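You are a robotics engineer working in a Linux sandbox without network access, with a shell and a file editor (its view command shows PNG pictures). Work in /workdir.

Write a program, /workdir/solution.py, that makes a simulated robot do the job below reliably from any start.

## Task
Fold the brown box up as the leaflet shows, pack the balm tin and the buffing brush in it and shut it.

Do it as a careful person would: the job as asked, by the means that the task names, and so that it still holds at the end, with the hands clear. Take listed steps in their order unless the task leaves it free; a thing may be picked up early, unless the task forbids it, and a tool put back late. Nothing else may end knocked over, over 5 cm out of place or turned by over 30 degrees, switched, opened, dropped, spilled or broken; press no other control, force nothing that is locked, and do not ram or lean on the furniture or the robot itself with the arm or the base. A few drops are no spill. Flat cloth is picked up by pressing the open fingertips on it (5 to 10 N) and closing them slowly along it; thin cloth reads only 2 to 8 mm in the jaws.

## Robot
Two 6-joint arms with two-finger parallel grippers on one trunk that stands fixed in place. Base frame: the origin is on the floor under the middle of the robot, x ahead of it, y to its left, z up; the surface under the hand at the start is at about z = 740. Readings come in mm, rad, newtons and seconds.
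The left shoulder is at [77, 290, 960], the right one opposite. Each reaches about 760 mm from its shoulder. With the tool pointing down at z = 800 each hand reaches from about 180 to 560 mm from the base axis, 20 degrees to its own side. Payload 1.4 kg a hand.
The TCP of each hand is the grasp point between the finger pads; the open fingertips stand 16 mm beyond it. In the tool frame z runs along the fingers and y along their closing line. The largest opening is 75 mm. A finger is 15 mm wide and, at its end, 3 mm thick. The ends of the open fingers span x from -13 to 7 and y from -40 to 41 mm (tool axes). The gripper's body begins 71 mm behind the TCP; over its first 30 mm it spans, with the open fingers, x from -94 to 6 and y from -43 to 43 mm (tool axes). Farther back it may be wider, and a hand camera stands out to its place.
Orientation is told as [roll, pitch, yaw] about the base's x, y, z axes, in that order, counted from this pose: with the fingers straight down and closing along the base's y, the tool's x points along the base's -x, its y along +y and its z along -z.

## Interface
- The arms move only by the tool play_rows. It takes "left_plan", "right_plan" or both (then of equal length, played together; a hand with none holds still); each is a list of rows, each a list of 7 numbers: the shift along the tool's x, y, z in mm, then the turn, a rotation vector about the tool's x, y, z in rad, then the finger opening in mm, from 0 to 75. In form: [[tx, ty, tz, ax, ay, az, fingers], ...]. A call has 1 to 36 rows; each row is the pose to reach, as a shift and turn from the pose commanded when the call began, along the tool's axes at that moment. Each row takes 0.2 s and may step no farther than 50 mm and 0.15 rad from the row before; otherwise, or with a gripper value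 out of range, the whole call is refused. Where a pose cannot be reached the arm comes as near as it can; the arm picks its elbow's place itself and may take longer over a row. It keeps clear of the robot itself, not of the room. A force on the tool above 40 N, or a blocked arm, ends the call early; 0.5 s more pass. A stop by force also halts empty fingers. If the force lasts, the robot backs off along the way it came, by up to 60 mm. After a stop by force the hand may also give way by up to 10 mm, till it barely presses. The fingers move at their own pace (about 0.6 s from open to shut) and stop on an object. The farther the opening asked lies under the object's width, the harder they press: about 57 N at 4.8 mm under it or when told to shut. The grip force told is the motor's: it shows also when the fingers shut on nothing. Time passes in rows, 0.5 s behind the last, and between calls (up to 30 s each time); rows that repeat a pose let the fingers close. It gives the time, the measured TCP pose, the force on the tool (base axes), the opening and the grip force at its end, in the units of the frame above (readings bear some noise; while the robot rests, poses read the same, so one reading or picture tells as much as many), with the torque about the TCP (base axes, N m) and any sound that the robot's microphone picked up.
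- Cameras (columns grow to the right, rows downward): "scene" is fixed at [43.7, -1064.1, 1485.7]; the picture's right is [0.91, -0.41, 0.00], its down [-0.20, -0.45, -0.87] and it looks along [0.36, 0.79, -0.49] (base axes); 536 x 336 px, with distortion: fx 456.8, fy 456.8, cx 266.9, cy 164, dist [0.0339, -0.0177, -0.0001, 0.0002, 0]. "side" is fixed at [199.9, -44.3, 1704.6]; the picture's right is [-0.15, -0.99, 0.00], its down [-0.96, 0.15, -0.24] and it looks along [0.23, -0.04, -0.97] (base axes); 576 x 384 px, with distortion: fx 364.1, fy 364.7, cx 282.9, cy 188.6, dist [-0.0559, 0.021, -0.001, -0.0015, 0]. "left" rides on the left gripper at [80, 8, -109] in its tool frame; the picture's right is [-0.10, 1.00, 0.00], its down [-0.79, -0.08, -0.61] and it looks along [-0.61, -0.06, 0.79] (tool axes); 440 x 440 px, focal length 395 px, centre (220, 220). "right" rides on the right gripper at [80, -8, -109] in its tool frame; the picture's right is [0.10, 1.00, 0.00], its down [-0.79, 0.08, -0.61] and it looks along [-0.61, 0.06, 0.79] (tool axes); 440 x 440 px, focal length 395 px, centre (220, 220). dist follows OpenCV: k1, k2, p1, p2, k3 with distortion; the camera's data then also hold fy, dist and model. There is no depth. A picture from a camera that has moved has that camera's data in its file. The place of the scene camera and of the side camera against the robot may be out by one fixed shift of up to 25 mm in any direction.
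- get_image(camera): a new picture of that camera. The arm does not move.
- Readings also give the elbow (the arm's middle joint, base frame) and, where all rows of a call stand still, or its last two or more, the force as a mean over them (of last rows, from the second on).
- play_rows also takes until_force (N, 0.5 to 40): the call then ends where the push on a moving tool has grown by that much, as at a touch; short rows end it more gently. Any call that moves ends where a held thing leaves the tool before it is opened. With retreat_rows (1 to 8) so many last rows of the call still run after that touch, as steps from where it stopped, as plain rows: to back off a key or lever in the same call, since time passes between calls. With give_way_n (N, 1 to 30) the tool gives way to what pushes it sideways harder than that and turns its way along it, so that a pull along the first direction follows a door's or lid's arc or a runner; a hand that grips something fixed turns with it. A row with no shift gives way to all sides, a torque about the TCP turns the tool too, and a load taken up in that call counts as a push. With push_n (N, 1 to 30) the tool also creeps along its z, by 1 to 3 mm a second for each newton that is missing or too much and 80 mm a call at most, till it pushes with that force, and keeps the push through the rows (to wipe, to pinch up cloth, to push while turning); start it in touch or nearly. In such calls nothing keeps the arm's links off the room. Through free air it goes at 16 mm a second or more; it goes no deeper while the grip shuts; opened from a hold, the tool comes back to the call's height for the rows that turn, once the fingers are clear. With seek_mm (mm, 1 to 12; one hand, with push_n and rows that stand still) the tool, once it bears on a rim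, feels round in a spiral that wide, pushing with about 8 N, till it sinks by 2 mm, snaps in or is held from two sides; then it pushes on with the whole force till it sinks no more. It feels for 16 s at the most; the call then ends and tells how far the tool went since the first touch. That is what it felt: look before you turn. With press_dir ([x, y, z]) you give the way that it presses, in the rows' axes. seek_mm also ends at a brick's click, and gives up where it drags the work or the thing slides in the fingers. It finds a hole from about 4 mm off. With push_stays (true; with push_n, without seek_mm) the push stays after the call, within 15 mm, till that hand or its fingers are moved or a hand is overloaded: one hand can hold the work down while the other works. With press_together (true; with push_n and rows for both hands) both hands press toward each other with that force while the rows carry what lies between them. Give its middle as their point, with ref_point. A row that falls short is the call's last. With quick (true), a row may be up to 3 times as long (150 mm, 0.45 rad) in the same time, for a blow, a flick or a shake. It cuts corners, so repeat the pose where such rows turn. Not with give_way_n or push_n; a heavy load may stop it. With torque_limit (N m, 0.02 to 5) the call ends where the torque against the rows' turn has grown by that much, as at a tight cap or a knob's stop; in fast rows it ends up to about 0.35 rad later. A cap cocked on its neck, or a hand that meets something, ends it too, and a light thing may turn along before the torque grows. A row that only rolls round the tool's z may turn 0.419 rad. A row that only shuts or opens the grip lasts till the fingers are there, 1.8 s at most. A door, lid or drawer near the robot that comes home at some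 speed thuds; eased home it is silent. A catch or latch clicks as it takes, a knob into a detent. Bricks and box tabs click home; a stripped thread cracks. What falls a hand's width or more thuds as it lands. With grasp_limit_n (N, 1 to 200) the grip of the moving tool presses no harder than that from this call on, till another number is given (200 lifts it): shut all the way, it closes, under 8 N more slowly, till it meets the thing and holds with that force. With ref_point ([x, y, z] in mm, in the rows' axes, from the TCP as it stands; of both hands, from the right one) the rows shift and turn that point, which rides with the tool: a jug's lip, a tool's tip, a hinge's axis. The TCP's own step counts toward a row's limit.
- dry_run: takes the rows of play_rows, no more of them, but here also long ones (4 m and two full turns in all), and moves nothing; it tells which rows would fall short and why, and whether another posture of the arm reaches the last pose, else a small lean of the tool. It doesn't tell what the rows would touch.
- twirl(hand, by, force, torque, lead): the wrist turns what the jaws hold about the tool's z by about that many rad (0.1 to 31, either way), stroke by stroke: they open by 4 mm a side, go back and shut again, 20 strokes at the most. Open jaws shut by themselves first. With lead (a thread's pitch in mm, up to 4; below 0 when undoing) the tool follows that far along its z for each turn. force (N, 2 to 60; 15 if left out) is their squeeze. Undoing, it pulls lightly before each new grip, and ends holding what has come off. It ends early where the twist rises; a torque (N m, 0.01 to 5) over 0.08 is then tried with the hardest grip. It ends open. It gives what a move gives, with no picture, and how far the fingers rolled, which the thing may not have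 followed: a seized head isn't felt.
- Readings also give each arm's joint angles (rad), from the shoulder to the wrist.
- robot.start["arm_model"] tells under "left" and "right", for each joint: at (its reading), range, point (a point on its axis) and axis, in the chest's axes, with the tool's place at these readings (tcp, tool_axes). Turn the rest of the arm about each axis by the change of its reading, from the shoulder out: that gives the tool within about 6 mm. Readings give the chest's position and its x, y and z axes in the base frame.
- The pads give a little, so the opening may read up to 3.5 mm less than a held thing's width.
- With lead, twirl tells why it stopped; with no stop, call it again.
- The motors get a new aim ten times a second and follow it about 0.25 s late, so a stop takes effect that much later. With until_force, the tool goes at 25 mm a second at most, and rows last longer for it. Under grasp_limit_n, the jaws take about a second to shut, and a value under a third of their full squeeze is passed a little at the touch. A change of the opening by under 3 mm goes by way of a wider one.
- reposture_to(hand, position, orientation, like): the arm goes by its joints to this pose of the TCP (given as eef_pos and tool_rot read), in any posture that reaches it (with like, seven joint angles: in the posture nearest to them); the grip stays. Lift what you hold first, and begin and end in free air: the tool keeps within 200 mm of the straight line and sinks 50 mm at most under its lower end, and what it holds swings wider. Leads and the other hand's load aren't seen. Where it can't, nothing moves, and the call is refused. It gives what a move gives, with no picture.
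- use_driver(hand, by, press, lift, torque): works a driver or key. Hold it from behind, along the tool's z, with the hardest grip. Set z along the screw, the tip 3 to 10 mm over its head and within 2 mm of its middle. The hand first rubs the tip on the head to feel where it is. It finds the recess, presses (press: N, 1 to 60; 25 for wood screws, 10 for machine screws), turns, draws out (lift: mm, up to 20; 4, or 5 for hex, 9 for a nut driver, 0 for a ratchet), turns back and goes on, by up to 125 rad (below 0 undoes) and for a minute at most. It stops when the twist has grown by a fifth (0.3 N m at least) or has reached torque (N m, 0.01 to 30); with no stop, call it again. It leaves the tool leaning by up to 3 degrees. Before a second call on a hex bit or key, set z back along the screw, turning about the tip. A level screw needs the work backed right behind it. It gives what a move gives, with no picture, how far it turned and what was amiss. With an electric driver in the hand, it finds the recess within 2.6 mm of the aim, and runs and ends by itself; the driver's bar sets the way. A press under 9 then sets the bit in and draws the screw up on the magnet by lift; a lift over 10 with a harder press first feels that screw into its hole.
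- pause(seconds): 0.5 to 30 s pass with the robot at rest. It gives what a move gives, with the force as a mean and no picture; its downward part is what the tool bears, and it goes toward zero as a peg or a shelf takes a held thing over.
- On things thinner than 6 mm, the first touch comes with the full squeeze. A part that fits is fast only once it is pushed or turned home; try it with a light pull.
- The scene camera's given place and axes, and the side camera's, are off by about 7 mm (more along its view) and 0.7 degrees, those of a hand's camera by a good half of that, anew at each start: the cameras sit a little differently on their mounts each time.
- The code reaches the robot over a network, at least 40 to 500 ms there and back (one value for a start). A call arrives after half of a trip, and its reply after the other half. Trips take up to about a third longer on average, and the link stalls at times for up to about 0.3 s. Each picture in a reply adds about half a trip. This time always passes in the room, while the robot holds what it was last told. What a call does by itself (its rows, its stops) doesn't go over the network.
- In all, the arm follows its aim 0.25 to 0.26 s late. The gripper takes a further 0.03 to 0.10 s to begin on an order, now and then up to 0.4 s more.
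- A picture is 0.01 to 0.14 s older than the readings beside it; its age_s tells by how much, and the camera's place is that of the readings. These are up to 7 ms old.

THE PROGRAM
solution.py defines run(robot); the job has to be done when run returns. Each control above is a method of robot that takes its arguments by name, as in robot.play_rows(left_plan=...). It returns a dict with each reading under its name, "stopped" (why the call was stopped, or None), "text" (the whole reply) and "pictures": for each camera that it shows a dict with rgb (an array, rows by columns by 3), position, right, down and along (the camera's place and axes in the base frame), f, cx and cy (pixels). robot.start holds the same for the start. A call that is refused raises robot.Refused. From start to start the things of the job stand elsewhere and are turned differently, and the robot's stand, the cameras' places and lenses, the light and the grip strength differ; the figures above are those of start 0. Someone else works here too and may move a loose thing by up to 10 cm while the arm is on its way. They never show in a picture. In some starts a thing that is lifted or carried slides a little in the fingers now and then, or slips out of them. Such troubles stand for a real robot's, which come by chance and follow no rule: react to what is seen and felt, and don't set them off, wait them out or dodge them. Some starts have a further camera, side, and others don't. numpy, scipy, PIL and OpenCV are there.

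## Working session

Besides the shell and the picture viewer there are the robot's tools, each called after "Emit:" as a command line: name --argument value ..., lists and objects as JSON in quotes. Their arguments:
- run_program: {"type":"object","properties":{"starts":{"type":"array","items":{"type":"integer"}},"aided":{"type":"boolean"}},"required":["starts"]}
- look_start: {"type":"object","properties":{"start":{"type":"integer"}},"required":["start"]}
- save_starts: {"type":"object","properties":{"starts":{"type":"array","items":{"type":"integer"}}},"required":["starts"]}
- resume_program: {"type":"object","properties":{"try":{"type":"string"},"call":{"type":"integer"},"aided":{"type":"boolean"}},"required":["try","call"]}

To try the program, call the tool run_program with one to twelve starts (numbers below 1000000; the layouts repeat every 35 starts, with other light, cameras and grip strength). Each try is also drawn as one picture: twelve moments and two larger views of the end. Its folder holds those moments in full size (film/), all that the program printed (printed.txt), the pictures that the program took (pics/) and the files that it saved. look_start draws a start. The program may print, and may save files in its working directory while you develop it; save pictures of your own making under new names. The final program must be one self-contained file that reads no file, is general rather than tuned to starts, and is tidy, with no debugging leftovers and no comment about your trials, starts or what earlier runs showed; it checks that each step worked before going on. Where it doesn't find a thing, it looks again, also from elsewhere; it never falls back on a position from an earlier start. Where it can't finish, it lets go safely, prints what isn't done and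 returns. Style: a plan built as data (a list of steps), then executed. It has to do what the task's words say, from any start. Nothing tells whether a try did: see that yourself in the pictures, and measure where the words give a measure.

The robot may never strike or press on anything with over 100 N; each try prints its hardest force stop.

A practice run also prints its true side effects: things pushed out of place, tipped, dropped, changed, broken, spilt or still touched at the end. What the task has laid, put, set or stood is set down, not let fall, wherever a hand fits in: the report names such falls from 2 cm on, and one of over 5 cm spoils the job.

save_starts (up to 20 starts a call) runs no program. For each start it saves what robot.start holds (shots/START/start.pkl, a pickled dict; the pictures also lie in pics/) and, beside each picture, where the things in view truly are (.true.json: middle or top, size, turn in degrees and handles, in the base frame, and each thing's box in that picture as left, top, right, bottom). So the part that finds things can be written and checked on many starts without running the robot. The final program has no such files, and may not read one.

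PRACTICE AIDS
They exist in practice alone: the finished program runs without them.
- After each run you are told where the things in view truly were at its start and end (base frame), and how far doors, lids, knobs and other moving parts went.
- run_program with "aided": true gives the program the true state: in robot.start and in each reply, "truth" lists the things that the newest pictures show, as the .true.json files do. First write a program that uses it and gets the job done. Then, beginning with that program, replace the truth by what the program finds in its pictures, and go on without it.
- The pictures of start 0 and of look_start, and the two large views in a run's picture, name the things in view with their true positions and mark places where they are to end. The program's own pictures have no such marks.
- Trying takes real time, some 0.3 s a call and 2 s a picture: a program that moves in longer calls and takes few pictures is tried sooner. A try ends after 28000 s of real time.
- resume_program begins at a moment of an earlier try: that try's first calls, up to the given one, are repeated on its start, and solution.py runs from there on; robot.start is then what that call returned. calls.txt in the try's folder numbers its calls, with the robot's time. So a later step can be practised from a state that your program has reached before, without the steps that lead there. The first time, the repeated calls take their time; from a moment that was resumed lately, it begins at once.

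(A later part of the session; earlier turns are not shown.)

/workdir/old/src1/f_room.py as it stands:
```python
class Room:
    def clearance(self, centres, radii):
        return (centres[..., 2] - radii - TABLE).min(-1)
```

```bash
cd /workdir; wc -l src/*.py dev/x.py; cat src/f_room.py src/i1_work.py
```

```text
    94 src/a_math.py
   155 src/b_kin.py
   175 src/c_box.py
   229 src/d_arm.py
   232 src/e_moves.py
    57 src/f_room.py
   193 src/g_plan.py
   442 src/h_vision.py
   140 src/i1_work.py
   230 src/i2_look.py
   264 src/i3_job.py
   338 src/j_steps.py
    12 src/k_run.py
   128 dev/x.py
  2689 total
# ---------------------------------------------------------------- the room

CELL = 10.
CELLS = grid(np.arange(0, 1100, CELL), np.arange(-1000, 900, CELL))
LOW_THINGS, TALL_THINGS = 35., 330.


def distance_map(mask):
    """Distance in mm from the marked cells; below zero within them."""
    if not mask.any():
        return np.full(mask.shape, 1000.)
    return np.where(mask, .5 - ndimage.distance_transform_edt(mask), ndimage.distance_transform_edt(~mask) - .5) * CELL


def look_up(table, points):
    index = np.moveaxis((points[..., :2] - CELLS[0, 0]) / CELL, -1, 0)
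    return ndimage.map_coordinates(table, index, order=1, mode='nearest')


class Room:
    """Where the table's top is, and what stands on it."""

    def __init__(self, top, low, tall):
        self.top, self.low, self.tall = top, low, tall
        self.from_top, self.from_low, self.from_tall = map(distance_map, (top, low, tall))

    def with_items(self, items):
        low = self.low.copy()
        for item in items:
            own = item.to_own(np.dstack([CELLS, 0 * CELLS[..., 0]]))
            low |= inside(item.outline(), own, CELL / 2)
        return Room(self.top, low, self.tall)

    def on_top(self, points):
        """How far within the table's edges."""
        return -look_up(self.from_top, points)

    def clearance(self, centres, radii):
        height = centres[..., 2] - TABLE
        rooms = [np.hypot(np.maximum(look_up(distances, centres), 0), np.maximum(height - top, 0))
                 for distances, top in ((self.from_low, LOW_THINGS), (self.from_tall, TALL_THINGS))]
        return (np.minimum(*rooms) - radii).min(-1)

    def fit(self, box, places):
        """By how many mm the box at these places keeps on the table and off other things."""
        cloud = box.cloud()
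        cloud = cloud[np.argsort(-cloud[:, 2])]
        cloud = cloud[np.unique(np.round(cloud[:, :2] / 24), axis=0, return_index=True)[1]]
        fit = self.on_top(on_places(places, grid([-65, 65], [-45, 45, 95], [0.]))).min((1, 2, 3))
        near = fit > -40
        points = on_places(places[near], cloud)
        front = np.where(cloud[:, 2] > 15, SLAB_FRONT + 12, 115.)
        fit[near] = np.minimum.reduce([fit[near], look_up(self.from_low, points).min(-1) - 18,
                                       look_up(self.from_tall, points).min(-1) - 26, (points[..., 0] - front).min(-1)])
        return fit


# ---------------------------------------------------------------- through free air

HOLD_FORCE, DRAG_FORCE = 24., 11.
CARRY_HEIGHT = 62.
PARKED = vec(-1.5, -.05, 1.68, 1.3, np.pi / 2, 0)     # swung outwards, with the hand well above the table


class Workplace:
    """The arms, what is known of the things around them, and the ways between these."""

    def __init__(self, robot):
        self.link = Link(robot)
        self.arms = {name: Arm(self.link, name) for name in SIDE}
        self.items = {'brush': Item('brush', (104, 36, 29)), 'tin': Item('tin', (53, 53, 25))}
        self.bench = self.box = self.carried = None
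        self.mapped, self.failures = False, 0
        self.parked, self.busy = set(), set()
        self.dice = np.random.default_rng(0)

    def other(self, arm):
        return self.arms['left' if arm.name == 'right' else 'right']

    def loose_items(self):
        return [item for item in self.items.values() if item.place is not None and not item.packed]

    def room(self, without=None):
        return self.bench.with_items([item for item in self.loose_items() if item is not without])

    def cloud(self, box=None, without=()):
        """Points on the card and on what is packed, in the box's axes."""
        return np.vstack([(box or self.box).cloud(without)] + [
            self.box.to_own(item.to_world(item.cloud())) + CARD * UP for item in self.items.values() if item.packed])

    def set_box(self, box):
        """The box has moved, and what is packed with it."""
        for item in self.items.values():
            if item.packed:
                spot = box.to_world(self.box.to_own(item.origin))
                item.place = vec(*spot[:2], item.place[2] + box.place[2] - self.box.place[2])
        self.box = box

    def clearances(self, arm, gap, other_q, load=None):
        """A function that tells, for postures of an arm, how far it is from things, from the robot's body and from
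        the other arm, and where its fingers are. A load is given as points in tool axes."""
        room, other = self.room(), self.other(arm)
        card = cKDTree(self.box.to_world(self.cloud()) if self.box else [0 * UP])
        rival = arm_balls(other.name, other_q, round(other.gap))[:2]

        def clearances(q):
            centres, radii, points = arm_balls(arm.name, q, gap)
            body, tips = body_room(centres, radii, points), centres[:, -1]
            if load is not None:
                tcp, axes = chain(arm.name, q)[:2]
                centres = np.concatenate([centres, tcp[:, None] + load @ np.swapaxes(axes, 1, 2)], 1)
                radii = np.r_[radii, np.full(len(load), 3.)]
            things = np.minimum(np.minimum(card.query(centres)[0] - 2, centres[..., 2] - TABLE) - radii,
                                room.clearance(centres, radii)[:, None]).min(1)
            return np.c_[things, body, mutual_room(centres, radii, *rival)], tips

        return clearances

    def detours(self, start, goal):
        """Lists of postures between two others: none, then ever higher ones, and at last roundabout ones."""
        yield []
        lifts = sorted(itertools.product((0, 30, 60, 100, 150, 210), (0, 50, 100, -50, -100)),
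                       key=lambda lift: lift[0] + 1.5 * abs(lift[1]))
        for up, out in lifts[1:]:
            high = [raised(start, up, out), raised(goal, up, out)]
            yield from (high[:1], high[1:], high)
        for spread in np.linspace(.1, 1, 250):
            high = [raised(q, *self.dice.uniform([30, -50], [130, 70])) for q in (start, goal)]
            via = high[0] + (high[1] - high[0]) * self.dice.uniform(0, 1, 6) + self.dice.normal(0, .5 * spread, 6)
            yield [high[0], np.clip(via, Q_LOW + .1, Q_HIGH - .1), high[1]]

    def free_path(self, arm, goal, gap, other_q, load=None, start=None):
        """Postures that lead a hand to the goal over whatever lies between."""
        start = arm.q if start is None else start
        clearances = self.clearances(arm, round(max(gap, arm.gap)), other_q, load)
        ends, end_tips = clearances(np.array([start, goal]))
        for vias in self.detours(start, goal) if ends[1, 2] > 0 else ():
            postures = [start, *vias, goal]
            if vias and joint_room(np.array(vias)).min() < 0:
                continue
            found, tips = clearances(np.vstack([np.linspace(a, b, int(np.abs(b - a).max() / .05) + 2)
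                                                for a, b in zip(postures, postures[1:])]))
            away = norm(tips[:, None] - end_tips)[..., None]
            if (found >= np.minimum((ends - 3 + away * vec(.2, 0, .06)).min(1), vec(22, 0, 14))).all():
                return postures
        return None

    def travel(self, arm, way, load=None, **options):
        self.go(arm, arm.posture(way), way.gap, load, **options)

    def go(self, arm, goal, gap=75., load=None, **options):
        other = self.other(arm)
        postures = self.free_path(arm, goal, gap, other.q, load)
        if postures:
            self.parked.discard(arm.name)
            arm.swing(postures, gap, **options)
            arm.settle()
        elif other.name in self.busy | self.parked:
            raise Trouble(f'there is no free way for the {arm.name} hand')
        else:
            self.park(other, keep=arm)
            self.go(arm, goal, gap, load, **options)

    def bring_both(self, arm, way, other_way):
        """Takes both hands to waypoints at the box, in an order that leaves the second a free way."""
        turns = [(arm, way.on(self.box)), (self.other(arm), other_way.on(self.box))]
        self.park(turns[1][0])
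        if not self.free_path(turns[1][0], turns[1][0].posture(turns[1][1]), other_way.gap, arm.posture(turns[0][1])):
            self.park(arm)
            turns.reverse()
        for hand, goal in turns:
            self.travel(hand, goal)
            self.busy.add(hand.name)

    def park(self, arm, keep=None):
        if arm.name not in self.parked:
            busy = set(self.busy)
            self.busy |= {keep.name} if keep else set()
            try:
                self.go(arm, PARKED)
            finally:
                self.busy = busy
            self.parked.add(arm.name)

    def free_hands(self):
        """Lets go of everything and lifts both hands clear; one that only holds the card down goes last."""
        for arm in sorted(self.arms.values(), key=lambda arm: -arm.gap):
            try:
                if arm.now().tip[2] < TABLE + 120:
                    if arm.gap > 1:
                        arm.grip(min(75., arm.gap + 30), grasp_limit_n=200)
                    arm.rise(70)
            except Trouble as trouble:
                print(f'While letting go, {trouble}.')
        self.busy.clear()
```

```bash
cd /workdir; cat src/i2_look.py src/i3_job.py
```

```text
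# ---------------------------------------------------------------- looking

SURVEY_VIEWS = 10


def spread_out(postures, start, count):
    """So many postures that differ as much as possible, in the order of a short round."""
    weights = vec(1.5, 1.5, 1.5, 1, 1.3, .6)
    picked = []
    for _ in range(min(count, len(postures))):
        picked.append(postures[np.argmax(norm((postures[:, None] - (picked or [start])) * weights).min(1))])
    order = [start]
    while picked:
        order.append(picked.pop(np.argmin(abs(np.array(picked) - order[-1]).max(1))))
    return order[1:]


class Watcher(Workplace):
    """Finds the things with the scene camera and the cameras on the hands."""

    def __init__(self, robot):
        super().__init__(robot)
        self.scene_twist = np.zeros(6)
        self.hand_views = {}
        for name, arm in self.arms.items():
            view = View(name, robot.start['pictures'].get(name) or self.link.picture(name)).posed(*arm.mount)
            view.hide(tool_balls(name, 75)[:, :3], tool_balls(name, 75)[:, 3])
            self.hand_views[name] = view

    def view(self, camera, picture=None):
        view = View(camera, picture or self.link.picture(camera))
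        if camera in self.arms:
            view.q = self.arms[camera].posture_behind(view.position, view.axes)
            view = self.corrected(view)
        else:
            view = view.nudged(self.scene_twist)
        for arm in self.arms.values():
            centres, radii = arm.balls()
            view.hide(centres, radii + (0 if camera == arm.name else 10))
        return view.weigh(self.bench if self.mapped else None, self.loose_items())

    def corrected(self, view):
        """A hand camera's view with the pose that the calibration gives it."""
        arm = self.arms[view.camera]
        return view.posed(*arm.true_camera(view.q, arm.cal))

    def expected_views(self, arm, postures):
        return [self.hand_views[arm.name].posed(*arm.true_camera(q, arm.cal)) for q in postures]

    def outlooks(self, arm, targets, count=2500):
        """Postures, clear of everything, in which the hand's camera looks down at one of the target points."""
        lean, azimuth, roll, distance = self.dice.uniform([0, 0, 0, 270], [.9, 2 * np.pi, 2 * np.pi, 380], (count, 4)).T
        axes = about(2, azimuth) @ about(1, lean) @ about(2, roll) @ HAND_DOWN
        sight = axes @ arm.mount[1] @ unit(vec(0, -.25, 1))
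        q = solve(arm.name, self.dice.choice(targets, count) - sight * distance[:, None] - axes @ arm.mount[0], axes)
        q = q[(joint_room(q) > .12) & (sight[:, 2] < -.65)]
        return q[(self.clearances(arm, 75, self.other(arm).q)(q)[0] > vec(45, 15, 45)).all(1)]

    def view_from(self, arm, postures):
        """The view from the first of the postures that the hand can get to, in a list; empty if there is none."""
        for q in postures[:4]:
            if self.free_path(arm, q, 75., self.other(arm).q):
                self.go(arm, q)
                return [self.view(arm.name)]
        return []

    def overview(self, arm, cells, count):
        """Views from one hand that together show as many of these points as they can."""
        self.park(self.other(arm))
        postures, views = self.outlooks(arm, cells)[:80], []
        expected = self.expected_views(arm, postures)
        shown = np.array([view.at(view.seen, view.project(cells)) * view.scale(cells).clip(0, .8) for view in expected])
        for _ in range(count * bool(expected)):
            order = np.argsort(-shown.sum(1))
            views += self.view_from(arm, postures[order])
            shown = np.maximum(shown - shown[order[0]], 0)
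        return views

    def search_around(self):
        """Views of the whole reach from both hands, and then from the scene camera with the arms out of its way."""
        cells = grid(np.arange(200, 720, 30.), np.arange(-600, 601, 30.), [TABLE]).reshape(-1, 3)
        views = [view for arm in self.arms.values()
                 for view in self.overview(arm, cells[SIDE[arm.name] * cells[:, 1] > -150], 2)]
        for arm in self.arms.values():
            self.park(arm)
        return views + [self.view('scene')]

    def keep_before(self, point):
        """Until the bench is mapped, the hands stay this side of a point."""
        beyond = (CELLS[..., 0] > point[0]) | (CELLS @ unit(point) > norm(point))
        self.bench = Room(np.ones(beyond.shape, bool), ~beyond, beyond)

    def find_blank(self, views):
        for _ in range(3):
            blank = Box((0, 0, 0))
            fits = [Fit(views, best_place(views, box, 20, 8, 10)[0], (30, 30, 10), {},
                        [(10, 10 if view.camera == 'scene' else 40) for view in views]).run((12, 8, 5, 3))
                    for box in likely_places(views, blank, 3)]
            fit = max(fits, key=Fit.merit, default=None)
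            if fit and fit.merit() > 70 and fit.convincing(.2):
                return fit.box()
            views = self.search_around()
        raise Trouble('the flat box is nowhere to be seen')

    def survey(self):
        """Finds the blank, calibrates the cameras and the arms on it, maps the bench and finds the items."""
        self.keep_before(vec(520, 1))
        self.box = self.find_blank([self.view('scene', self.link.robot.start['pictures'].get('scene'))])
        for _ in range(4):
            self.keep_before(self.box.place[:2] + 80 * unit(self.box.place[:2]))
            first, views = self.box, []
            for arm in self.arms.values():
                self.park(self.other(arm))
                for q in spread_out(self.outlooks(arm, self.box.to_world(self.box.cloud())), arm.q, SURVEY_VIEWS):
                    views += self.view_from(arm, [q])
            self.park(arm)
            scene = self.view('scene')
            self.box = self.find_blank([scene])
            if norm((self.box.place - first.place)[:2]) < 5 and abs(wrap(self.box.place[2] - first.place[2])) < .03:
                break
        self.calibrate(views, scene)
        views = [self.corrected(view) for view in views] + self.search_around()
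        self.map_bench(views)

    def calibrate(self, views, scene):
        sightings = [Sighting(view, best_place([view], self.box, 60, 8, 10)[0], (14, 9, 5, 3)) for view in views]
        box = calibrate(self.arms, sightings, self.box)
        self.box = calibrate(self.arms, [Sighting(self.corrected(view), box, (6, 4, 2)) for view in views], box)
        self.scene_twist = Fit([scene], self.box, [1e-3] * 3, {}, [(14, 12)]).run((35, 25, 14, 8, 4, 3)).twist(0)[:6]

    def map_bench(self, views):
        things = [self.box.to_world(self.box.cloud())]
        self.bench = map_room(views, things)
        self.find_items(views)
        self.bench = map_room(views, things + [item.to_world(item.cloud()) for item in self.loose_items()])
        self.mapped = True

    # ------------------------------------------------------------ keeping track

    def find_items(self, views):
        """Follows the loose items, and looks for those that are lost. An item that is hidden is left where it was."""
        for item in self.items.values():
            if not item.packed:
                place, match = find_item(views, item, self.box, self.bench, item.place)
                if match > .62:
                    item.place = place
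                elif item.place is not None and bare_bench(views, item):
                    item.place = None

    def find_lost_items(self):
        for _ in range(3):
            if any(item.place is None for item in self.items.values()):
                self.find_items(self.search_around())
        for item in self.items.values():
            if item.place is None:
                raise Trouble(f'the {item.name} is nowhere to be seen')

    def vantages(self, arm, watched):
        """Postures for looking at the box; first those that show its place and the watched creases best."""
        postures = self.outlooks(arm, self.box.to_world(self.box.cloud()))[:40]
        room, doubts = self.room(), []
        for view in self.expected_views(arm, postures):
            fit = Fit([view], self.box, (10, 10, 5), dict.fromkeys(watched, 10.), [(1, 3)]).expect(room)
            doubts.append(np.log(fit.doubts()[:fit.own] + .3) @ np.r_[1, 1, 1, [2] * len(watched)])
        return postures[np.argsort(doubts + .3 * abs(postures - arm.q).max(1))]

    @staticmethod
    def fitted(views, box, watched, scanned):
        """The fit of a box that lies about as given. The scanned creases may be at any angle."""
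        spreads = [(1.5, 1.5) if view.camera == 'scene' else (1, 3) for view in views]
        box = Fit(views, box, (15, 15, 8), {}, spreads).run((12, 8, 5), watched).box()
        box = scan_creases(views, box, scanned, 150.)
        angles = {name: 10. if name in (*watched, *scanned) else 1.5 for name in CREASES}
        return Fit(views, box, (4, 4, 2), angles, spreads).run((8, 5, 2.5))

    def locate(self, views, watched=(), everywhere=False):
        """The best fit of the box in the views: where it was, or else wherever it has got to."""
        fits = [self.fitted(views, self.box, watched, watched)]
        if not fits[0].convincing(.06):
            boxes = [best_place(views, self.box, 120, 32, 15)[0]]
            if everywhere:
                boxes += [best_place(views, box, 20, 8, 10)[0] for box in likely_places(views, self.box, 3)]
            fits += [self.fitted(views, box, watched, OUTER_CREASES if everywhere else watched)
                     for box in boxes + [self.box] * everywhere]
        return max(fits, key=lambda fit: fit.merit() + 8 * (fit is fits[0]))

    def look(self, watched=()):
        """Sees where the box and the items are now, and how far the watched creases are bent."""
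        arms = sorted(self.arms.values(), key=lambda arm: (arm.name in self.parked,
                                                           norm(shoulder(arm.name) - self.box.origin)))
        views = []
        for attempt, arm in enumerate([arms[0], *arms]):
            self.park(self.other(arm))
            views = views[:-1] + self.view_from(arm, self.vantages(arm, watched)) + [self.view('scene')]
            fit = self.locate(views, watched, attempt > 0)
            if fit.convincing(.15):
                break
        else:
            if not fit.convincing(.4):
                raise Trouble('the box cannot be made out any more')
        self.set_box(fit.box().relaxed())
        self.find_items(views)

    def glance_at_box(self, arm):
        """With the hand just before the box: sees that the box is still there, and just where."""
        views = [self.view(arm.name), self.view('scene')]
        fit = self.locate(views)
        if fit.convincing(.25):
            shift = norm((fit.box().to_world(self.box.cloud()) - self.box.to_world(self.box.cloud()))).max()
            self.set_box(self.box.at(fit.box().place))
            if shift > 14:
                raise Trouble('the box has moved')
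        return views

    def glance(self, arm):
        """Sees that the items have not come into the way, either."""
        views = self.glance_at_box(arm)
        before = {item: item.origin for item in self.loose_items()}
        self.find_items(views)
        if any(item.place is None or norm(item.origin - origin) > 20 for item, origin in before.items()):
            raise Trouble('an item has moved')

    def glance_at(self, arm, item):
        """With the hand over an item: sees that the item is still there, and just where."""
        place, match = find_item([self.view(arm.name)], item, self.box, self.bench, item.place, 40)
        if match < .6:
            raise Trouble(f'the {item.name} is not where it was')
        item.place = vec(*place[:2], item.place[2] + (0 if item.round else wrap(2 * (place[2] - item.place[2])) / 2))


# ---------------------------------------------------------------- at the box

class Job(Watcher):
    def follow(self, arm, ways, step=30., **options):
        arm.follow([way.on(self.box) for way in ways], step, **options)

    def approach(self, arm, way):
        """Goes to a waypoint just before the box, and sees from there that the box is where it was."""
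        self.travel(arm, way.on(self.box))
        self.glance(arm)

    def approach_holding(self, arm, way, holding):
        """As approach, while the other hand holds the card down."""
        self.bring_both(arm, way, holding.moved(HOVER * UP))
        self.other(arm).land(holding.on(self.box), HOLD_FORCE)
        self.glance(arm)

    def close_in(self, arm, grip):
        """From before a panel's edge, grips it."""
        _, near, astride = grip.open_ways(self.box)
        self.follow(arm, [near.back(6)], step=8)
        arm.settle()
        arm.track([near.on(self.box), astride.on(self.box)], step=6, most=5)
        self.follow(arm, grip.closing_ways(self.box))
        if abs(arm.gap - CARD) > 2.1:
            raise Trouble(f'the fingers missed the {grip.name}')

    def bend(self, arm, grip, angle):
        now = grip.lowest(self.box)
        self.follow(arm, [grip.way(self.box, a) for a in np.linspace(now, angle, int(abs(angle - now) / 6) + 2)])
        self.box = self.box.bent(creases(grip.name, angle))

    def let_go(self, arm, grip):
        arm.grip(30)
        self.follow(arm, [grip.way(self.box, gap=30., off=40)], step=12)
        arm.settle()

    # ------------------------------------------------------------ carrying the items

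    def picking(self, arm, item, grasp):
        """The score and the turn of the best way to pick an item up. A block turns into line as the fingers shut."""
        turns = np.arange(0, 360, 15) if item.round else vec(0, 12, -12, 24, -24, 34, -34)
        places = item.place + np.outer(np.radians(turns), UP)
        scores = self.reaching(arm, item, grasp, places)
        best = np.argmax(scores - (0 if item.round else .008 * abs(turns)))
        return scores[best], np.radians(turns[best])

    def reaching(self, arm, item, grasp, places):
        """How well a hand gets to its grasp of an item that lies at these places."""
        moves = Moves(arm, [Move(None, [grasp.moved(CARRY_HEIGHT * UP), grasp])])
        centres, radii = grasp.balls(arm.name)
        card = cKDTree(self.box.to_world(self.cloud())).query(on_places(places, centres), distance_upper_bound=60)[0]
        return np.minimum(moves.rate(self.room(without=item), places)[0][:, 0], (card - radii).min(1) / 12)

    def pick_up(self, arm, item, grasp):
        item.place = item.place + UP * self.picking(arm, item, grasp)[1]
        self.travel(arm, grasp.moved(CARRY_HEIGHT * UP).on(item))
        self.glance_at(arm, item)
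        arm.follow([grasp.moved(45 * UP).on(item)], step=15)
        arm.hover(grasp.moved(32 * UP).on(item))
        arm.follow([grasp.on(item)], step=8)
        arm.grip(0)
        if not min(item.size) - 5 < arm.gap < item.size[1] + 6:
            raise Trouble(f'the fingers missed the {item.name}')
        self.carried = arm, item, grasp, item.place
        item.place = None
        arm.follow([grasp.moved(CARRY_HEIGHT * UP, 0.).on(item.at(self.carried[3]))], step=15, carrying=True)

    def carry_to(self, place):
        arm, item, grasp, _ = self.carried
        above = grasp.moved((CARRY_HEIGHT + CARD) * UP, 0.).on(item.at(place))
        self.travel(arm, above, (item.cloud() - grasp.tip) @ grasp.axes + TIP, carrying=True)

    def set_down(self, place, floor=0.):
        arm, item, grasp, _ = self.carried
        down = grasp.moved(floor * UP, 0.).on(item.at(place))
        arm.hover(down.moved(50 * UP), carrying=True)
        arm.follow([down.moved(8 * UP), down.moved(-UP, force=-3 * UP)], step=6, carrying=True)
        if arm.now().tip[2] > down.tip[2] + 14:
            raise Trouble(f'the {item.name} does not get down')
        item.place, self.carried = place, None
        arm.grip(item.size[1] + 14)
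        arm.rise(CARRY_HEIGHT)

    def recover(self):
        """Puts back what a hand still carries, and takes both hands clear."""
        if self.carried:
            arm, item, _, origin = self.carried
            try:
                if abs(arm.gap - item.size[1]) < 10:
                    arm.aim_gap = 0.
                    arm.rise(max(TABLE + CARRY_HEIGHT + 10 - arm.now().tip[2], 1))
                    self.carry_to(origin)
                    self.set_down(origin)
            except Trouble as trouble:
                print(f'While putting the {item.name} back, {trouble}.')
            self.carried = None
        self.free_hands()

    def withdraw(self):
        try:
            self.recover()
            for arm in self.arms.values():
                self.park(arm)
        except Trouble as trouble:
            print(f'While taking the hands away, {trouble}.')

    def setting_aside(self):
        """The action that takes the nearest item far from where the hands work best; None if none is in the way."""
        depth = self.bench.on_top(CELLS)
        roomy = CELLS[depth >= min(150, depth.max())]
        middle = roomy[np.argmin(norm(roomy - (400, 0)))]
        card = cKDTree(self.box.to_world(self.box.cloud())[:, :2])
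        places = grid(np.arange(200, 760, 30), np.arange(-600, 601, 30), np.radians(np.arange(0, 360, 30))).reshape(-1, 3)
        for item in sorted(self.loose_items(), key=lambda item: norm(item.place[:2] - middle)):
            room, rims = self.room(without=item), on_places(places, item.outline())
            free = places[(room.on_top(rims).min(1) > 25) & (room.clearance(rims, 0) > 30)
                          & (card.query(rims[..., :2])[0].min(1) > 45)
                          & (norm(places[:, :2] - middle) > norm(item.place[:2] - middle) + 60)]
            options = []
            for arm, (grasp, tilt) in itertools.product(self.arms.values(), grasps(item)):
                score = self.picking(arm, item, grasp)[0]
                if score > ENOUGH and len(free):
                    scores = np.minimum(self.reaching(arm, item, grasp, free), score)
                    merits = np.minimum(norm(free[:, :2] - middle), 400) / 400 + .2 * scores - .002 * tilt
                    best = np.argmax(merits * (scores > 2 * ENOUGH))
                    options += [(merits[best], arm, grasp, free[best])] * int(scores[best] > 2 * ENOUGH)
            if options:
                return functools.partial(self.set_aside, item, *max(options, key=lambda option: option[0])[1:])
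        return None

    def set_aside(self, item, arm, grasp, place):
        self.park(self.other(arm))
        self.pick_up(arm, item, grasp)
        self.carry_to(place)
        self.set_down(place)

    # ------------------------------------------------------------ bringing the box within reach

    def handles(self):
        """The grips by which the box can be slid: the arm, its move with the box in hand, and the moves that take it."""
        for name, arm in itertools.product(SIDES, self.arms.values()):
            if self.box.bend(name) < LIFTED:
                continue
            upright = self.box if self.box.bend(name) > 70 else self.box.bent({name: 90})
            cloud = self.cloud(without=[name])
            for pitch in (0, 22, -22, 42, -42):
                grips = edge_grips(self.box, name, [pitch], [0])
                for alike in grips[:len(grips) // 2], grips[len(grips) // 2:]:
                    keys = alike[0].open_ways(upright)[::2]
                    takes = clear_moves(arm.name, [Move(grip, grip.open_ways(self.box)[::2] + keys, grip.cost)
                                                   for grip in alike], cloud)
                    if takes:
                        yield arm, Move(alike[0], keys), takes

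    def footholds(self, room):
        """As handles, for fingers that press on the card and drag it along."""
        for arm in self.arms.values():
            moves = holding_moves(self, arm, BASE_SPOTS[:3] + LID_SPOTS[:1], [self.box])
            moves = [Move(move.how, move.keys, move.cost + 1, move.feet) for move in moves]
            scores = Moves(arm, moves).rate(room, self.box.place[None])[0][0] if moves else np.zeros(0)
            for number in self.dice.permutation(np.flatnonzero(scores > .6))[:6]:
                yield arm, moves[number], [moves[number]]

    def destination(self, routes, room, chains):
        """Of the places that the box can be slid to, a near one that suits a next step, and those after it."""
        spots = np.flatnonzero(np.isfinite(routes.costs) & (routes.fit > min(8, routes.fit.max() - 10)))
        spots = self.dice.permutation(spots[spots != routes.start])[:2400]
        spots = spots[np.argsort(routes.costs[spots])]
        steps = [step for chain in chains for step in chain]
        teams = {step: step.teams(self) for step in steps}
        merits = np.full(len(spots), -np.inf)
        for first in (chain[0] for chain in chains):
            for part in np.array_split(np.arange(len(spots)), len(spots) // 150 + 1):
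                choices = best_choices(teams[first], room, routes.places[spots[part]])
                merits[part] = [choice.value if choice.score > 1.5 * ENOUGH else -np.inf for choice in choices]
                if (merits > .75).sum() > 60:
                    break
            if np.isfinite(merits).any():
                break
        else:
            return None
        merits -= routes.costs[spots] / 4000
        few = np.argsort(-merits)[:80]
        for step in steps:
            if step is not first:
                merits[few] += [.4 * max(choice.value, 0)
                                for choice in best_choices(teams[step], room, routes.places[spots[few]])]
        return spots[few[np.argmax(merits[few])]]

    def sliding(self, chains, dragging=False):
        """The action that slides the box, with one hold, towards a place that suits the steps; None if there is none."""
        room = self.room()
        routes = Routes(room, self.box, [*self.handles(), *(self.footholds(room) if dragging else ())])
        goal = self.destination(routes, room, chains)
        if goal is None:
            return None
        arm, hold, places = routes.first_leg(goal)
        return functools.partial(self.slide if isinstance(hold, Grip) else self.drag, arm, hold, places)

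    def drag(self, arm, way, places):
        self.park(self.other(arm))
        self.approach(arm, way.moved(HOVER * UP))
        arm.land(way.on(self.box), DRAG_FORCE)
        pull = DRAG_FORCE * (.45 * unit((places[-1] - places[0]) * vec(1, 1, 0)) - .5 * UP)
        arm.follow([way.on(self.box.at(place)).moved(force=pull) for place in places[1:]], step=10,
                   **arm.downward(DRAG_FORCE))
        self.set_box(self.box.at(self.box.place + (arm.now().tip - way.on(self.box).tip) * vec(1, 1, 0)))
        arm.rise(HOVER)

    def slide(self, arm, grip, places):
        self.park(self.other(arm))
        self.approach(arm, grip.open_ways(self.box)[0])
        self.close_in(arm, grip)
        resting = self.box.bend(grip.name)
        if resting <= 70:
            self.bend(arm, grip, 90)
        way = grip.way(self.box)
        places[0] = self.box.place
        arm.follow([way.on(self.box.at(place)) for place in places], step=16, carrying=True)
        self.set_box(self.box.at(places[-1]))
        self.let_go(arm, grip)
        self.box = self.box.bent({grip.name: max(resting, rest_after(85))})

    # ------------------------------------------------------------ working through the plan

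    def complete(self, chains):
        """Does the chains of steps, each in its own order, and looks after every action."""
        tries, shifts = collections.Counter(), 0
        while True:
            pending = [steps for steps in ([step for step in chain if not step.done(self)] for chain in chains)
                       if steps]
            if not pending:
                return
            self.find_lost_items()
            options = [(best_choices(chain[0].teams(self), self.room(), self.box.place[None], 8)[0], chain[0])
                       for chain in pending]
            choice, step = max(options, key=lambda option: option[0].value)
            shift = None
            if choice.score <= ENOUGH:
                shift = self.sliding(pending) or self.setting_aside() or self.sliding(pending, dragging=True)
            elif choice.value < step.picky and shifts < 2:
                shift = self.sliding(pending)
            shifts = shifts + 1 if shift else 0
            tries[step] += not shift
            if tries[step] > step.tries or shifts > 10:
                raise Trouble(f'it did not manage to {step.title}')
            if not shift and choice.score <= 0:
                raise Trouble(f'there is no place on the table from which to {step.title}')
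            try:
                shift() if shift else self.perform(step, choice)
                self.failures = 0
            except Trouble as trouble:
                self.failures += 1
                print(f'While about to {step.title}: {trouble}.')
                self.recover()
            self.look([name for name in SIDES if 0 < self.box.bend(name) <= 70] if shift else step.watched)

    def perform(self, step, choice):
        self.park(self.other(choice.arm))
        step.run(self, choice.arm, choice.move.how, *(aid.how for aid in choice.aids))
        self.busy.clear()
```

```bash
cd /workdir; cat src/j_steps.py src/k_run.py
```

```text
# ---------------------------------------------------------------- the steps

LIFTED = 17.        # degrees: from here on a finger fits under a panel
EARS_SPLAY = -13.   # degrees: the blank bends the ears outwards when their side is folded far over
SETTING_TIME = 8.   # seconds that a crease needs to take its set
BASE_SPOTS = ((0, 0), (50, 35), (-50, 35), (50, -30), (-50, -30), (0, 45))
LID_SPOTS = ((0, 180), (55, 220), (-55, 220))


def holding_moves(job, arm, spots, boxes):
    """Moves that hold the card down on one of the spots, clear of the box in all these shapes."""
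    moves = [Move(way, [way, way.moved(HOVER * UP)], tilt * .003, [way.tip])
             for way, tilt in pressing_ways(spots, CARD)]
    return clear_moves(arm.name, moves, np.vstack([job.cloud(box) for box in boxes]), 4.)


class Step:
    """A step tells whether it is done, lists the ways in which the hands can do it, and runs one of them."""

    title, watched = '', ()
    picky = .1      # a choice must be worth this much, or the box is moved first
    tries = 7

    def teams(self, job):
        """After a failure, chance gets a say in which way is tried next."""
        teams = []
        for arm in job.arms.values():
            moves, *duties = self.moves(job, arm)
            for move in moves + [aid for aids, _ in sum(duties, []) for aid in aids]:
                move.cost += job.dice.uniform(0, .3 * job.failures)
            teams.append(Team(arm, job.other(arm), moves, *duties))
        return teams


class Lift(Step):
    picky = .3
    tries = 14

    def __init__(self, name, least=LIFTED):
        self.name, self.least = name, least
        self.title, self.watched = f'lift the {name} off the table', tuple(creases(name, 0))

    def done(self, job):
        return job.box.bend(self.name) >= self.least

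    def moves(self, job, arm):
        moves = []
        for pitch, flip, along in itertools.product(PITCHES, FLIPS, (0, 20, -20)):
            pinch = Pinch(self.name, pitch, flip, along)
            start, end = pinch.start(0), pinch.rolled(25, pinch.top)
            keys = [start.moved(35 * UP), start, end.moved(gap=60), end.moved(40 * UP, 75)]
            moves.append(Move(pinch, keys, abs(pitch) * .014 + abs(along) * .002,
                              [start.tip + side * 38 * pinch.out for side in (-1, 1)]))
        return clear_moves(arm.name, moves, job.cloud(without=[self.name]), 0.),

    def run(self, job, arm, pinch):
        begun_at = max(job.box.bend(self.name), 0.)
        start = pinch.start(begun_at)
        job.approach(arm, start.moved(35 * UP))
        arm.land(start.on(job.box), HOLD_FORCE)
        arm.grip(0, 2, grasp_limit_n=12, **arm.downward(HOLD_FORCE))
        c, s = cos_sin(begun_at)
        anchor = arm.gap - pinch.length * c - 1.5 * s
        if anchor < 7:
            raise Trouble(f'the finger missed the edge of the {self.name}')
        slack = start.tip - pinch.way(anchor, arm.gap, -2.6, 0).tip
        job.follow(arm, [pinch.rolled(anchor, angle, begun_at).moved(slack, force=-10 * UP - 2 * pinch.out)
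                         for angle in np.arange(begun_at + 2.5, pinch.top + 1, 2.5)],
                   grasp_limit_n=18 if begun_at < 8 else 12, **arm.downward(HOLD_FORCE + 2))
        if arm.gap > pinch.length - 3:
            job.link.wait(SETTING_TIME / 2)
        arm.grip(min(arm.gap + 20, 75.), grasp_limit_n=200)
        arm.rise(40)
        job.box = job.box.bent(creases(self.name, 22))


class Fold(Step):
    """Bends a panel well past upright, so that it springs back to about upright."""

    def __init__(self, name, top, least):
        self.name, self.top, self.least = name, top, least
        self.ears = [ear for ear, panel in PANELS.items() if panel.parent == name and 'ear' in ear]
        self.title, self.watched = f'fold the {name}', (name, *self.ears)

    def done(self, job):
        return job.box.bend(self.name) >= self.least

    def keys(self, box, grip):
        return (grip.open_ways(box)[::2] + [grip.way(box, a) for a in np.linspace(grip.lowest(box), self.top, 4)[1:]]
                + [grip.way(box, rest_after(self.top), 30., 40)])

    def moves(self, job, arm):
        panel = PANELS[self.name]
        moves = [Move(grip, self.keys(job.box, grip), grip.cost, [panel.hinge, panel.hinge - 80 * panel.outward])
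                 for grip in edge_grips(job.box, self.name, PITCHES, (0, 18, -18))]
        return clear_moves(arm.name, moves, job.cloud(without=[self.name])),

    def run(self, job, arm, grip, holding=None):
        if holding:
            job.approach_holding(arm, grip.open_ways(job.box)[0], holding)
        else:
            job.approach(arm, grip.open_ways(job.box)[0])
        job.close_in(arm, grip)
        job.bend(arm, grip, self.top)
        job.link.wait(SETTING_TIME)
        job.bend(arm, grip, rest_after(self.top))
        job.let_go(arm, grip)
        job.box = job.box.bent({ear: EARS_SPLAY for ear in self.ears if job.box.bend(ear) < 20})
        if holding:
            job.other(arm).rise(HOVER)


class FoldEar(Fold):
    def moves(self, job, arm):
        moves = []
        for pitch, flip in itertools.product((0, 14, -14), FLIPS):
            grip = EarGrip(job.box, self.name, pitch, flip)
            moves.append(Move(grip, self.keys(job.box, grip), abs(pitch) * .015))
        spots = BASE_SPOTS + LID_SPOTS + ((0, 95), (45, -100), (-45, -100))
        return moves, [(holding_moves(job, job.other(arm), spots, [job.box]), slice(None))]


class RollOver(Step):
    """One hand rolls the wall over and keeps it shut; the other holds the base, and then presses the tabs home."""

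    title, watched = 'roll the front wall over', ('front wall', 'wall top', 'inner wall')
    picky = -.1
    ROLLED = {'front wall': 89, 'wall top': 85, 'inner wall': 95}

    def done(self, job):
        return job.box.bend('front wall') > 78 and job.box.bend('inner wall') > 155

    def moves(self, job, arm):
        shapes = [job.box, job.box.bent({'front wall': 88, 'wall top': 60, 'inner wall': 40})]
        moves, presses = [], []
        for pitch, flip, along in itertools.product(PITCHES[:5], FLIPS, (0, 25, -25, 50, -50)):
            ways = roll_over_ways(job.box, pitch, flip, along)
            keys = [ways[0].moved(35 * UP), *ways[:-2:2], ways[-1], ways[-1].moved(60 * UP)]
            moves.append(Move(ways, keys, abs(pitch) * .008 + abs(along) * .002, [(0, -95)]))
        for tilt, flip, end, pitch in itertools.product((0, 12, -12), FLIPS, FLIPS, (0, 14, 28, 40)):
            way = on_front_wall(tilt, flip, 70 * end, pitch * end, 0.)
            presses.append(Move(way, [way, way.moved(30 * UP)], abs(tilt) * .01 + pitch * .004))
        return (clear_moves(arm.name, moves, job.cloud(without=['front wall', *FRONT_EARS]), 0.),
                [(holding_moves(job, job.other(arm), BASE_SPOTS, shapes), slice(None)), (presses, slice(-2, None))])

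    def run(self, job, arm, ways, holding, pressing):
        helper = job.other(arm)
        job.approach_holding(arm, ways[0].moved(35 * UP), holding)
        job.follow(arm, [ways[0].moved(10 * UP)], step=10)
        arm.settle()
        arm.track([ways[0].on(job.box)] * 2, 5)
        job.follow(arm, blended(ways[:-7]), step=6)
        arm.track([way.on(job.box) for way in ways[-8:-1]], 6, 8)
        if arm.now().tip[2] > TABLE + 30:
            raise Trouble('the fingers did not get down beside the wall')
        job.follow(arm, blended(ways[-2:]))
        arm.grip(0, 2)
        if arm.gap > 12:
            raise Trouble('the inner wall did not go down')
        arm.settle()
        arm.follow([arm.now().moved(gap=0., force=-6 * UP)] * 2, grasp_limit_n=12)
        shift = (arm.now().seen_from(job.box).tip[1] - DOUBLE_WALL) * job.box.axes[:, 1]
        job.box = job.box.bent(self.ROLLED).at(job.box.place + shift)
        helper.rise(HOVER)
        job.travel(helper, pressing.moved(30 * UP).on(job.box))
        ClickTabs.press(job, helper, pressing)
        arm.grip(40, grasp_limit_n=200)
        arm.rise(60)
        helper.rise(50)


class ClickTabs(Step):
    title, watched = 'press the tabs home', RollOver.watched

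    def done(self, job):
        return job.link.clicks >= 2

    def moves(self, job, arm):
        moves = []
        for tilt, flip, along in itertools.product((0, 12, -12, 25, -25), FLIPS, (0, 8, -8)):
            way = on_front_wall(tilt, flip, along)
            moves.append(Move(way, [way.moved(35 * UP), way], abs(tilt) * .012 + abs(along) * .01,
                              [(-60, -70), (60, -70)]))
        return moves,

    def run(self, job, arm, way):
        job.approach(arm, way.moved(35 * UP))
        self.press(job, arm, way)
        arm.rise(50)

    @staticmethod
    def press(job, arm, way):
        arm.land(way.on(job.box), 20)
        if job.link.clicks < 2:
            arm.grip(way.gap, 8, **arm.downward(30))


class RaiseLid(Step):
    """Creases the back wall by lifting the lid at a wing; a finger then fits under the lid."""

    title, watched = 'raise the lid and the back wall', ('back wall', 'lid')
    TOP = 70.

    def done(self, job):
        return job.box.bend('back wall') >= 22

    def shapes(self, box):
        return [box.bent({'back wall': angle, 'lid': box.bend('lid')})
                for angle in np.linspace(box.bend('back wall'), self.TOP, 13)]

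    def moves(self, job, arm):
        shapes, moves = self.shapes(job.box), []
        for name, pitch, flip in itertools.product(WINGS, PITCHES, FLIPS):
            grip = Grip(job.box, name, pitch, flip)
            if clear_moves(arm.name, [Move(grip, grip.open_ways(job.box))], job.cloud(without=[name])):
                keys = grip.open_ways(job.box)[::2] + [grip.way(box) for box in shapes[4::4]]
                moves.append(Move(grip, keys + [grip.way(shapes[7], gap=30., off=40)], 0., [(80, 200), (-80, 200)]))
        return moves, [(holding_moves(job, job.other(arm), BASE_SPOTS, shapes[::6]), slice(None))]

    def run(self, job, arm, grip, holding):
        job.approach_holding(arm, grip.open_ways(job.box)[0], holding)
        job.close_in(arm, grip)
        shapes = self.shapes(job.box)
        job.follow(arm, [grip.way(box) for box in shapes], step=12)
        job.link.wait(SETTING_TIME)
        rest = [box for box in shapes if box.bend('back wall') >= rest_after(self.TOP) - 4]
        job.follow(arm, [grip.way(box) for box in rest[::-1]], step=12)
        job.box = rest[0]
        job.let_go(arm, grip)
        job.other(arm).rise(HOVER)


class Pack(Step):
    def __init__(self, name):
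        self.name, self.title = name, f'pack the {name}'

    def done(self, job):
        return job.items[self.name].packed

    @staticmethod
    def spots(job, item):
        """Places for the item in the box, with the room that it has there."""
        if item.round:
            places = grid([-36, 36], [-20, -6, 8], np.radians(np.arange(0, 360, 30))).reshape(-1, 3)
        else:
            places = np.array([(x, y, np.radians(yaw + half)) for half in (0, 180) for x, y, yaw in (
                (44, 4, 90), (-44, 4, 90), (38, 4, 75), (-38, 4, 75), (38, 4, 105), (-38, 4, 105), (0, 37, 0))])
        cloud = job.cloud()
        others = cKDTree(cloud[cloud[:, 2] > 3 * CARD, :2])
        rooms = others.query(on_places(places, np.vstack([item.outline(), item.outline() / 2]))[..., :2])[0].min(1)
        return [(place, room) for place, room in zip(places, rooms) if room > 7]

    def moves(self, job, arm):
        item, moves = job.items[self.name], []
        spots = self.spots(job, item)
        for grasp, tilt in grasps(item):
            score = job.picking(arm, item, grasp)[0]
            for place, room in spots if score > 0 else ():
                down = grasp.on(item.at(place)).moved((CARD - TABLE) * UP, item.size[1] + 14)
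                moves.append(Move((grasp, place), [down.moved(CARRY_HEIGHT * UP), down],
                                  tilt * .005 + max(15 - room, 0) * .02, limit=score))
        return clear_moves(arm.name, moves, job.cloud(), 3.),

    def run(self, job, arm, how):
        item, (grasp, spot) = job.items[self.name], how
        job.pick_up(arm, item, grasp)
        job.carry_to(job.box.place_of(spot))
        job.glance_at_box(arm)
        job.set_down(job.box.place_of(spot), CARD)
        item.packed = True


class Shut(Step):
    """One hand holds the front wall down while the other brings the lid over; it then tucks the flap in."""

    title, watched = 'shut the lid', ('back wall', 'lid', 'flap')
    HELD, SHUT = {'back wall': 90, 'lid': LID_HELD}, {'back wall': 88, 'lid': 93, 'flap': 87}

    def done(self, job):
        lid = job.box.bend('back wall') + job.box.bend('lid')
        return lid > 175 and job.box.bend('flap') > 70

    def moves(self, job, arm):
        moves = []
        for pitch, flip, along, tilt in itertools.product(PITCHES[:5], FLIPS, (0, 25, -25), (32, 42)):
            ways = lid_raising_ways(job.box, across_box(pitch, flip, -tilt), along)
            moves.append(Move(ways, [ways[0].moved(50 * UP), ways[1], ways[3], ways[6], ways[-1]],
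                              abs(pitch) * .008 + abs(along) * .004 + (tilt - 32) * .01, [(80, 180), (-80, 180)]))
        holds, tucks = [], []
        for tilt, (pitch, gap) in itertools.product((30, 40), ((0, 75.), (14, 0.), (-14, 0.), (28, 0.), (-28, 0.))):
            way = on_front_wall(tilt, 1, 0, pitch, gap)
            holds.append(Move(way, [way, way.back(HOVER)], bool(pitch) * .1 + abs(pitch) * .005))
        for pitch, flip, along in itertools.product(PITCHES[:5], FLIPS, (0, 15, -15)):
            ways = tucking_ways(job.box, pitch, flip, along)
            tucks.append(Move(ways, [ways[0], ways[2], ways[5], ways[-1]], abs(pitch) * .008 + abs(along) * .004))
        return (clear_moves(arm.name, moves, job.cloud(without=['back wall'])),
                [(holds, slice(None)), (tucks, slice(-1, None))])

    def run(self, job, arm, ways, holding, tuck):
        helper = job.other(arm)
        job.bring_both(arm, ways[0].moved(50 * UP), holding.back(HOVER))
        job.glance(helper)
        helper.land(holding.on(job.box), 14)
        job.follow(arm, ways[:1], step=12)
        arm.settle()
        job.follow(arm, blended(ways), step=8)
        arm.track([ways[-1].on(job.box)] * 2, 4)
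        job.box = job.box.bent(self.HELD)
        helper.unload()
        job.follow(helper, [holding.moved(12 * UP), holding.back(HOVER).moved(-20 * EY)], step=10)
        helper.settle()
        job.approach(helper, tuck[0])
        job.follow(helper, tuck[1:2], step=10)
        helper.settle()
        helper.track([way.on(job.box) for way in tuck[1:-2]], 5, 14)
        job.follow(helper, blended(tuck[-3:]), step=4)
        helper.grip(tuck[-1].gap, 10, **helper.downward(10))
        job.link.wait(3 * SETTING_TIME)
        job.box = job.box.bent(self.SHUT)
        arm.unload()
        job.follow(arm, [ways[-1].moved(15 * EY), ways[-1].moved(vec(0, 30, 70))], step=10)
        arm.settle()
        helper.rise(70)


# The leaflet's order. Each stage holds chains of steps; the chains of one stage may be done in any order.
PLAN = [
    ('the sides are folded up', [[Lift(name), Fold(name, 150, 80)] for name in SIDES]),
    ('the ears are folded in',
     [[FoldEar(f'{side} front ear', 148, 72)] for side in ('right', 'left')]
     + [[FoldEar(f'{side} back ear', 160, 84)] for side in ('right', 'left')]),
    ('the front wall is rolled over', [[Lift('inner wall', 14), RollOver(), ClickTabs()]]),
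    ('the lid\'s wings are folded up', [[Lift(name), Fold(name, 150, 82)] for name in WINGS]),
    ('the lid\'s flap is folded up', [[Lift('flap'), Fold('flap', 115, 58), RaiseLid()]]),
    ('the tin and the brush are packed', [[Pack('tin'), Pack('brush')]]),
    ('the lid is shut', [[Shut()]])]




def run(robot):
    job, stages = Job(robot), list(PLAN)
    try:
        job.survey()
        while stages:
            job.complete(stages[0][1])
            print(f'Done: {stages.pop(0)[0]}.')
    except Trouble as trouble:
        print(f'Giving up, as {trouble}. Not done: {"; ".join(title for title, _ in stages)}.')
    job.withdraw()
```

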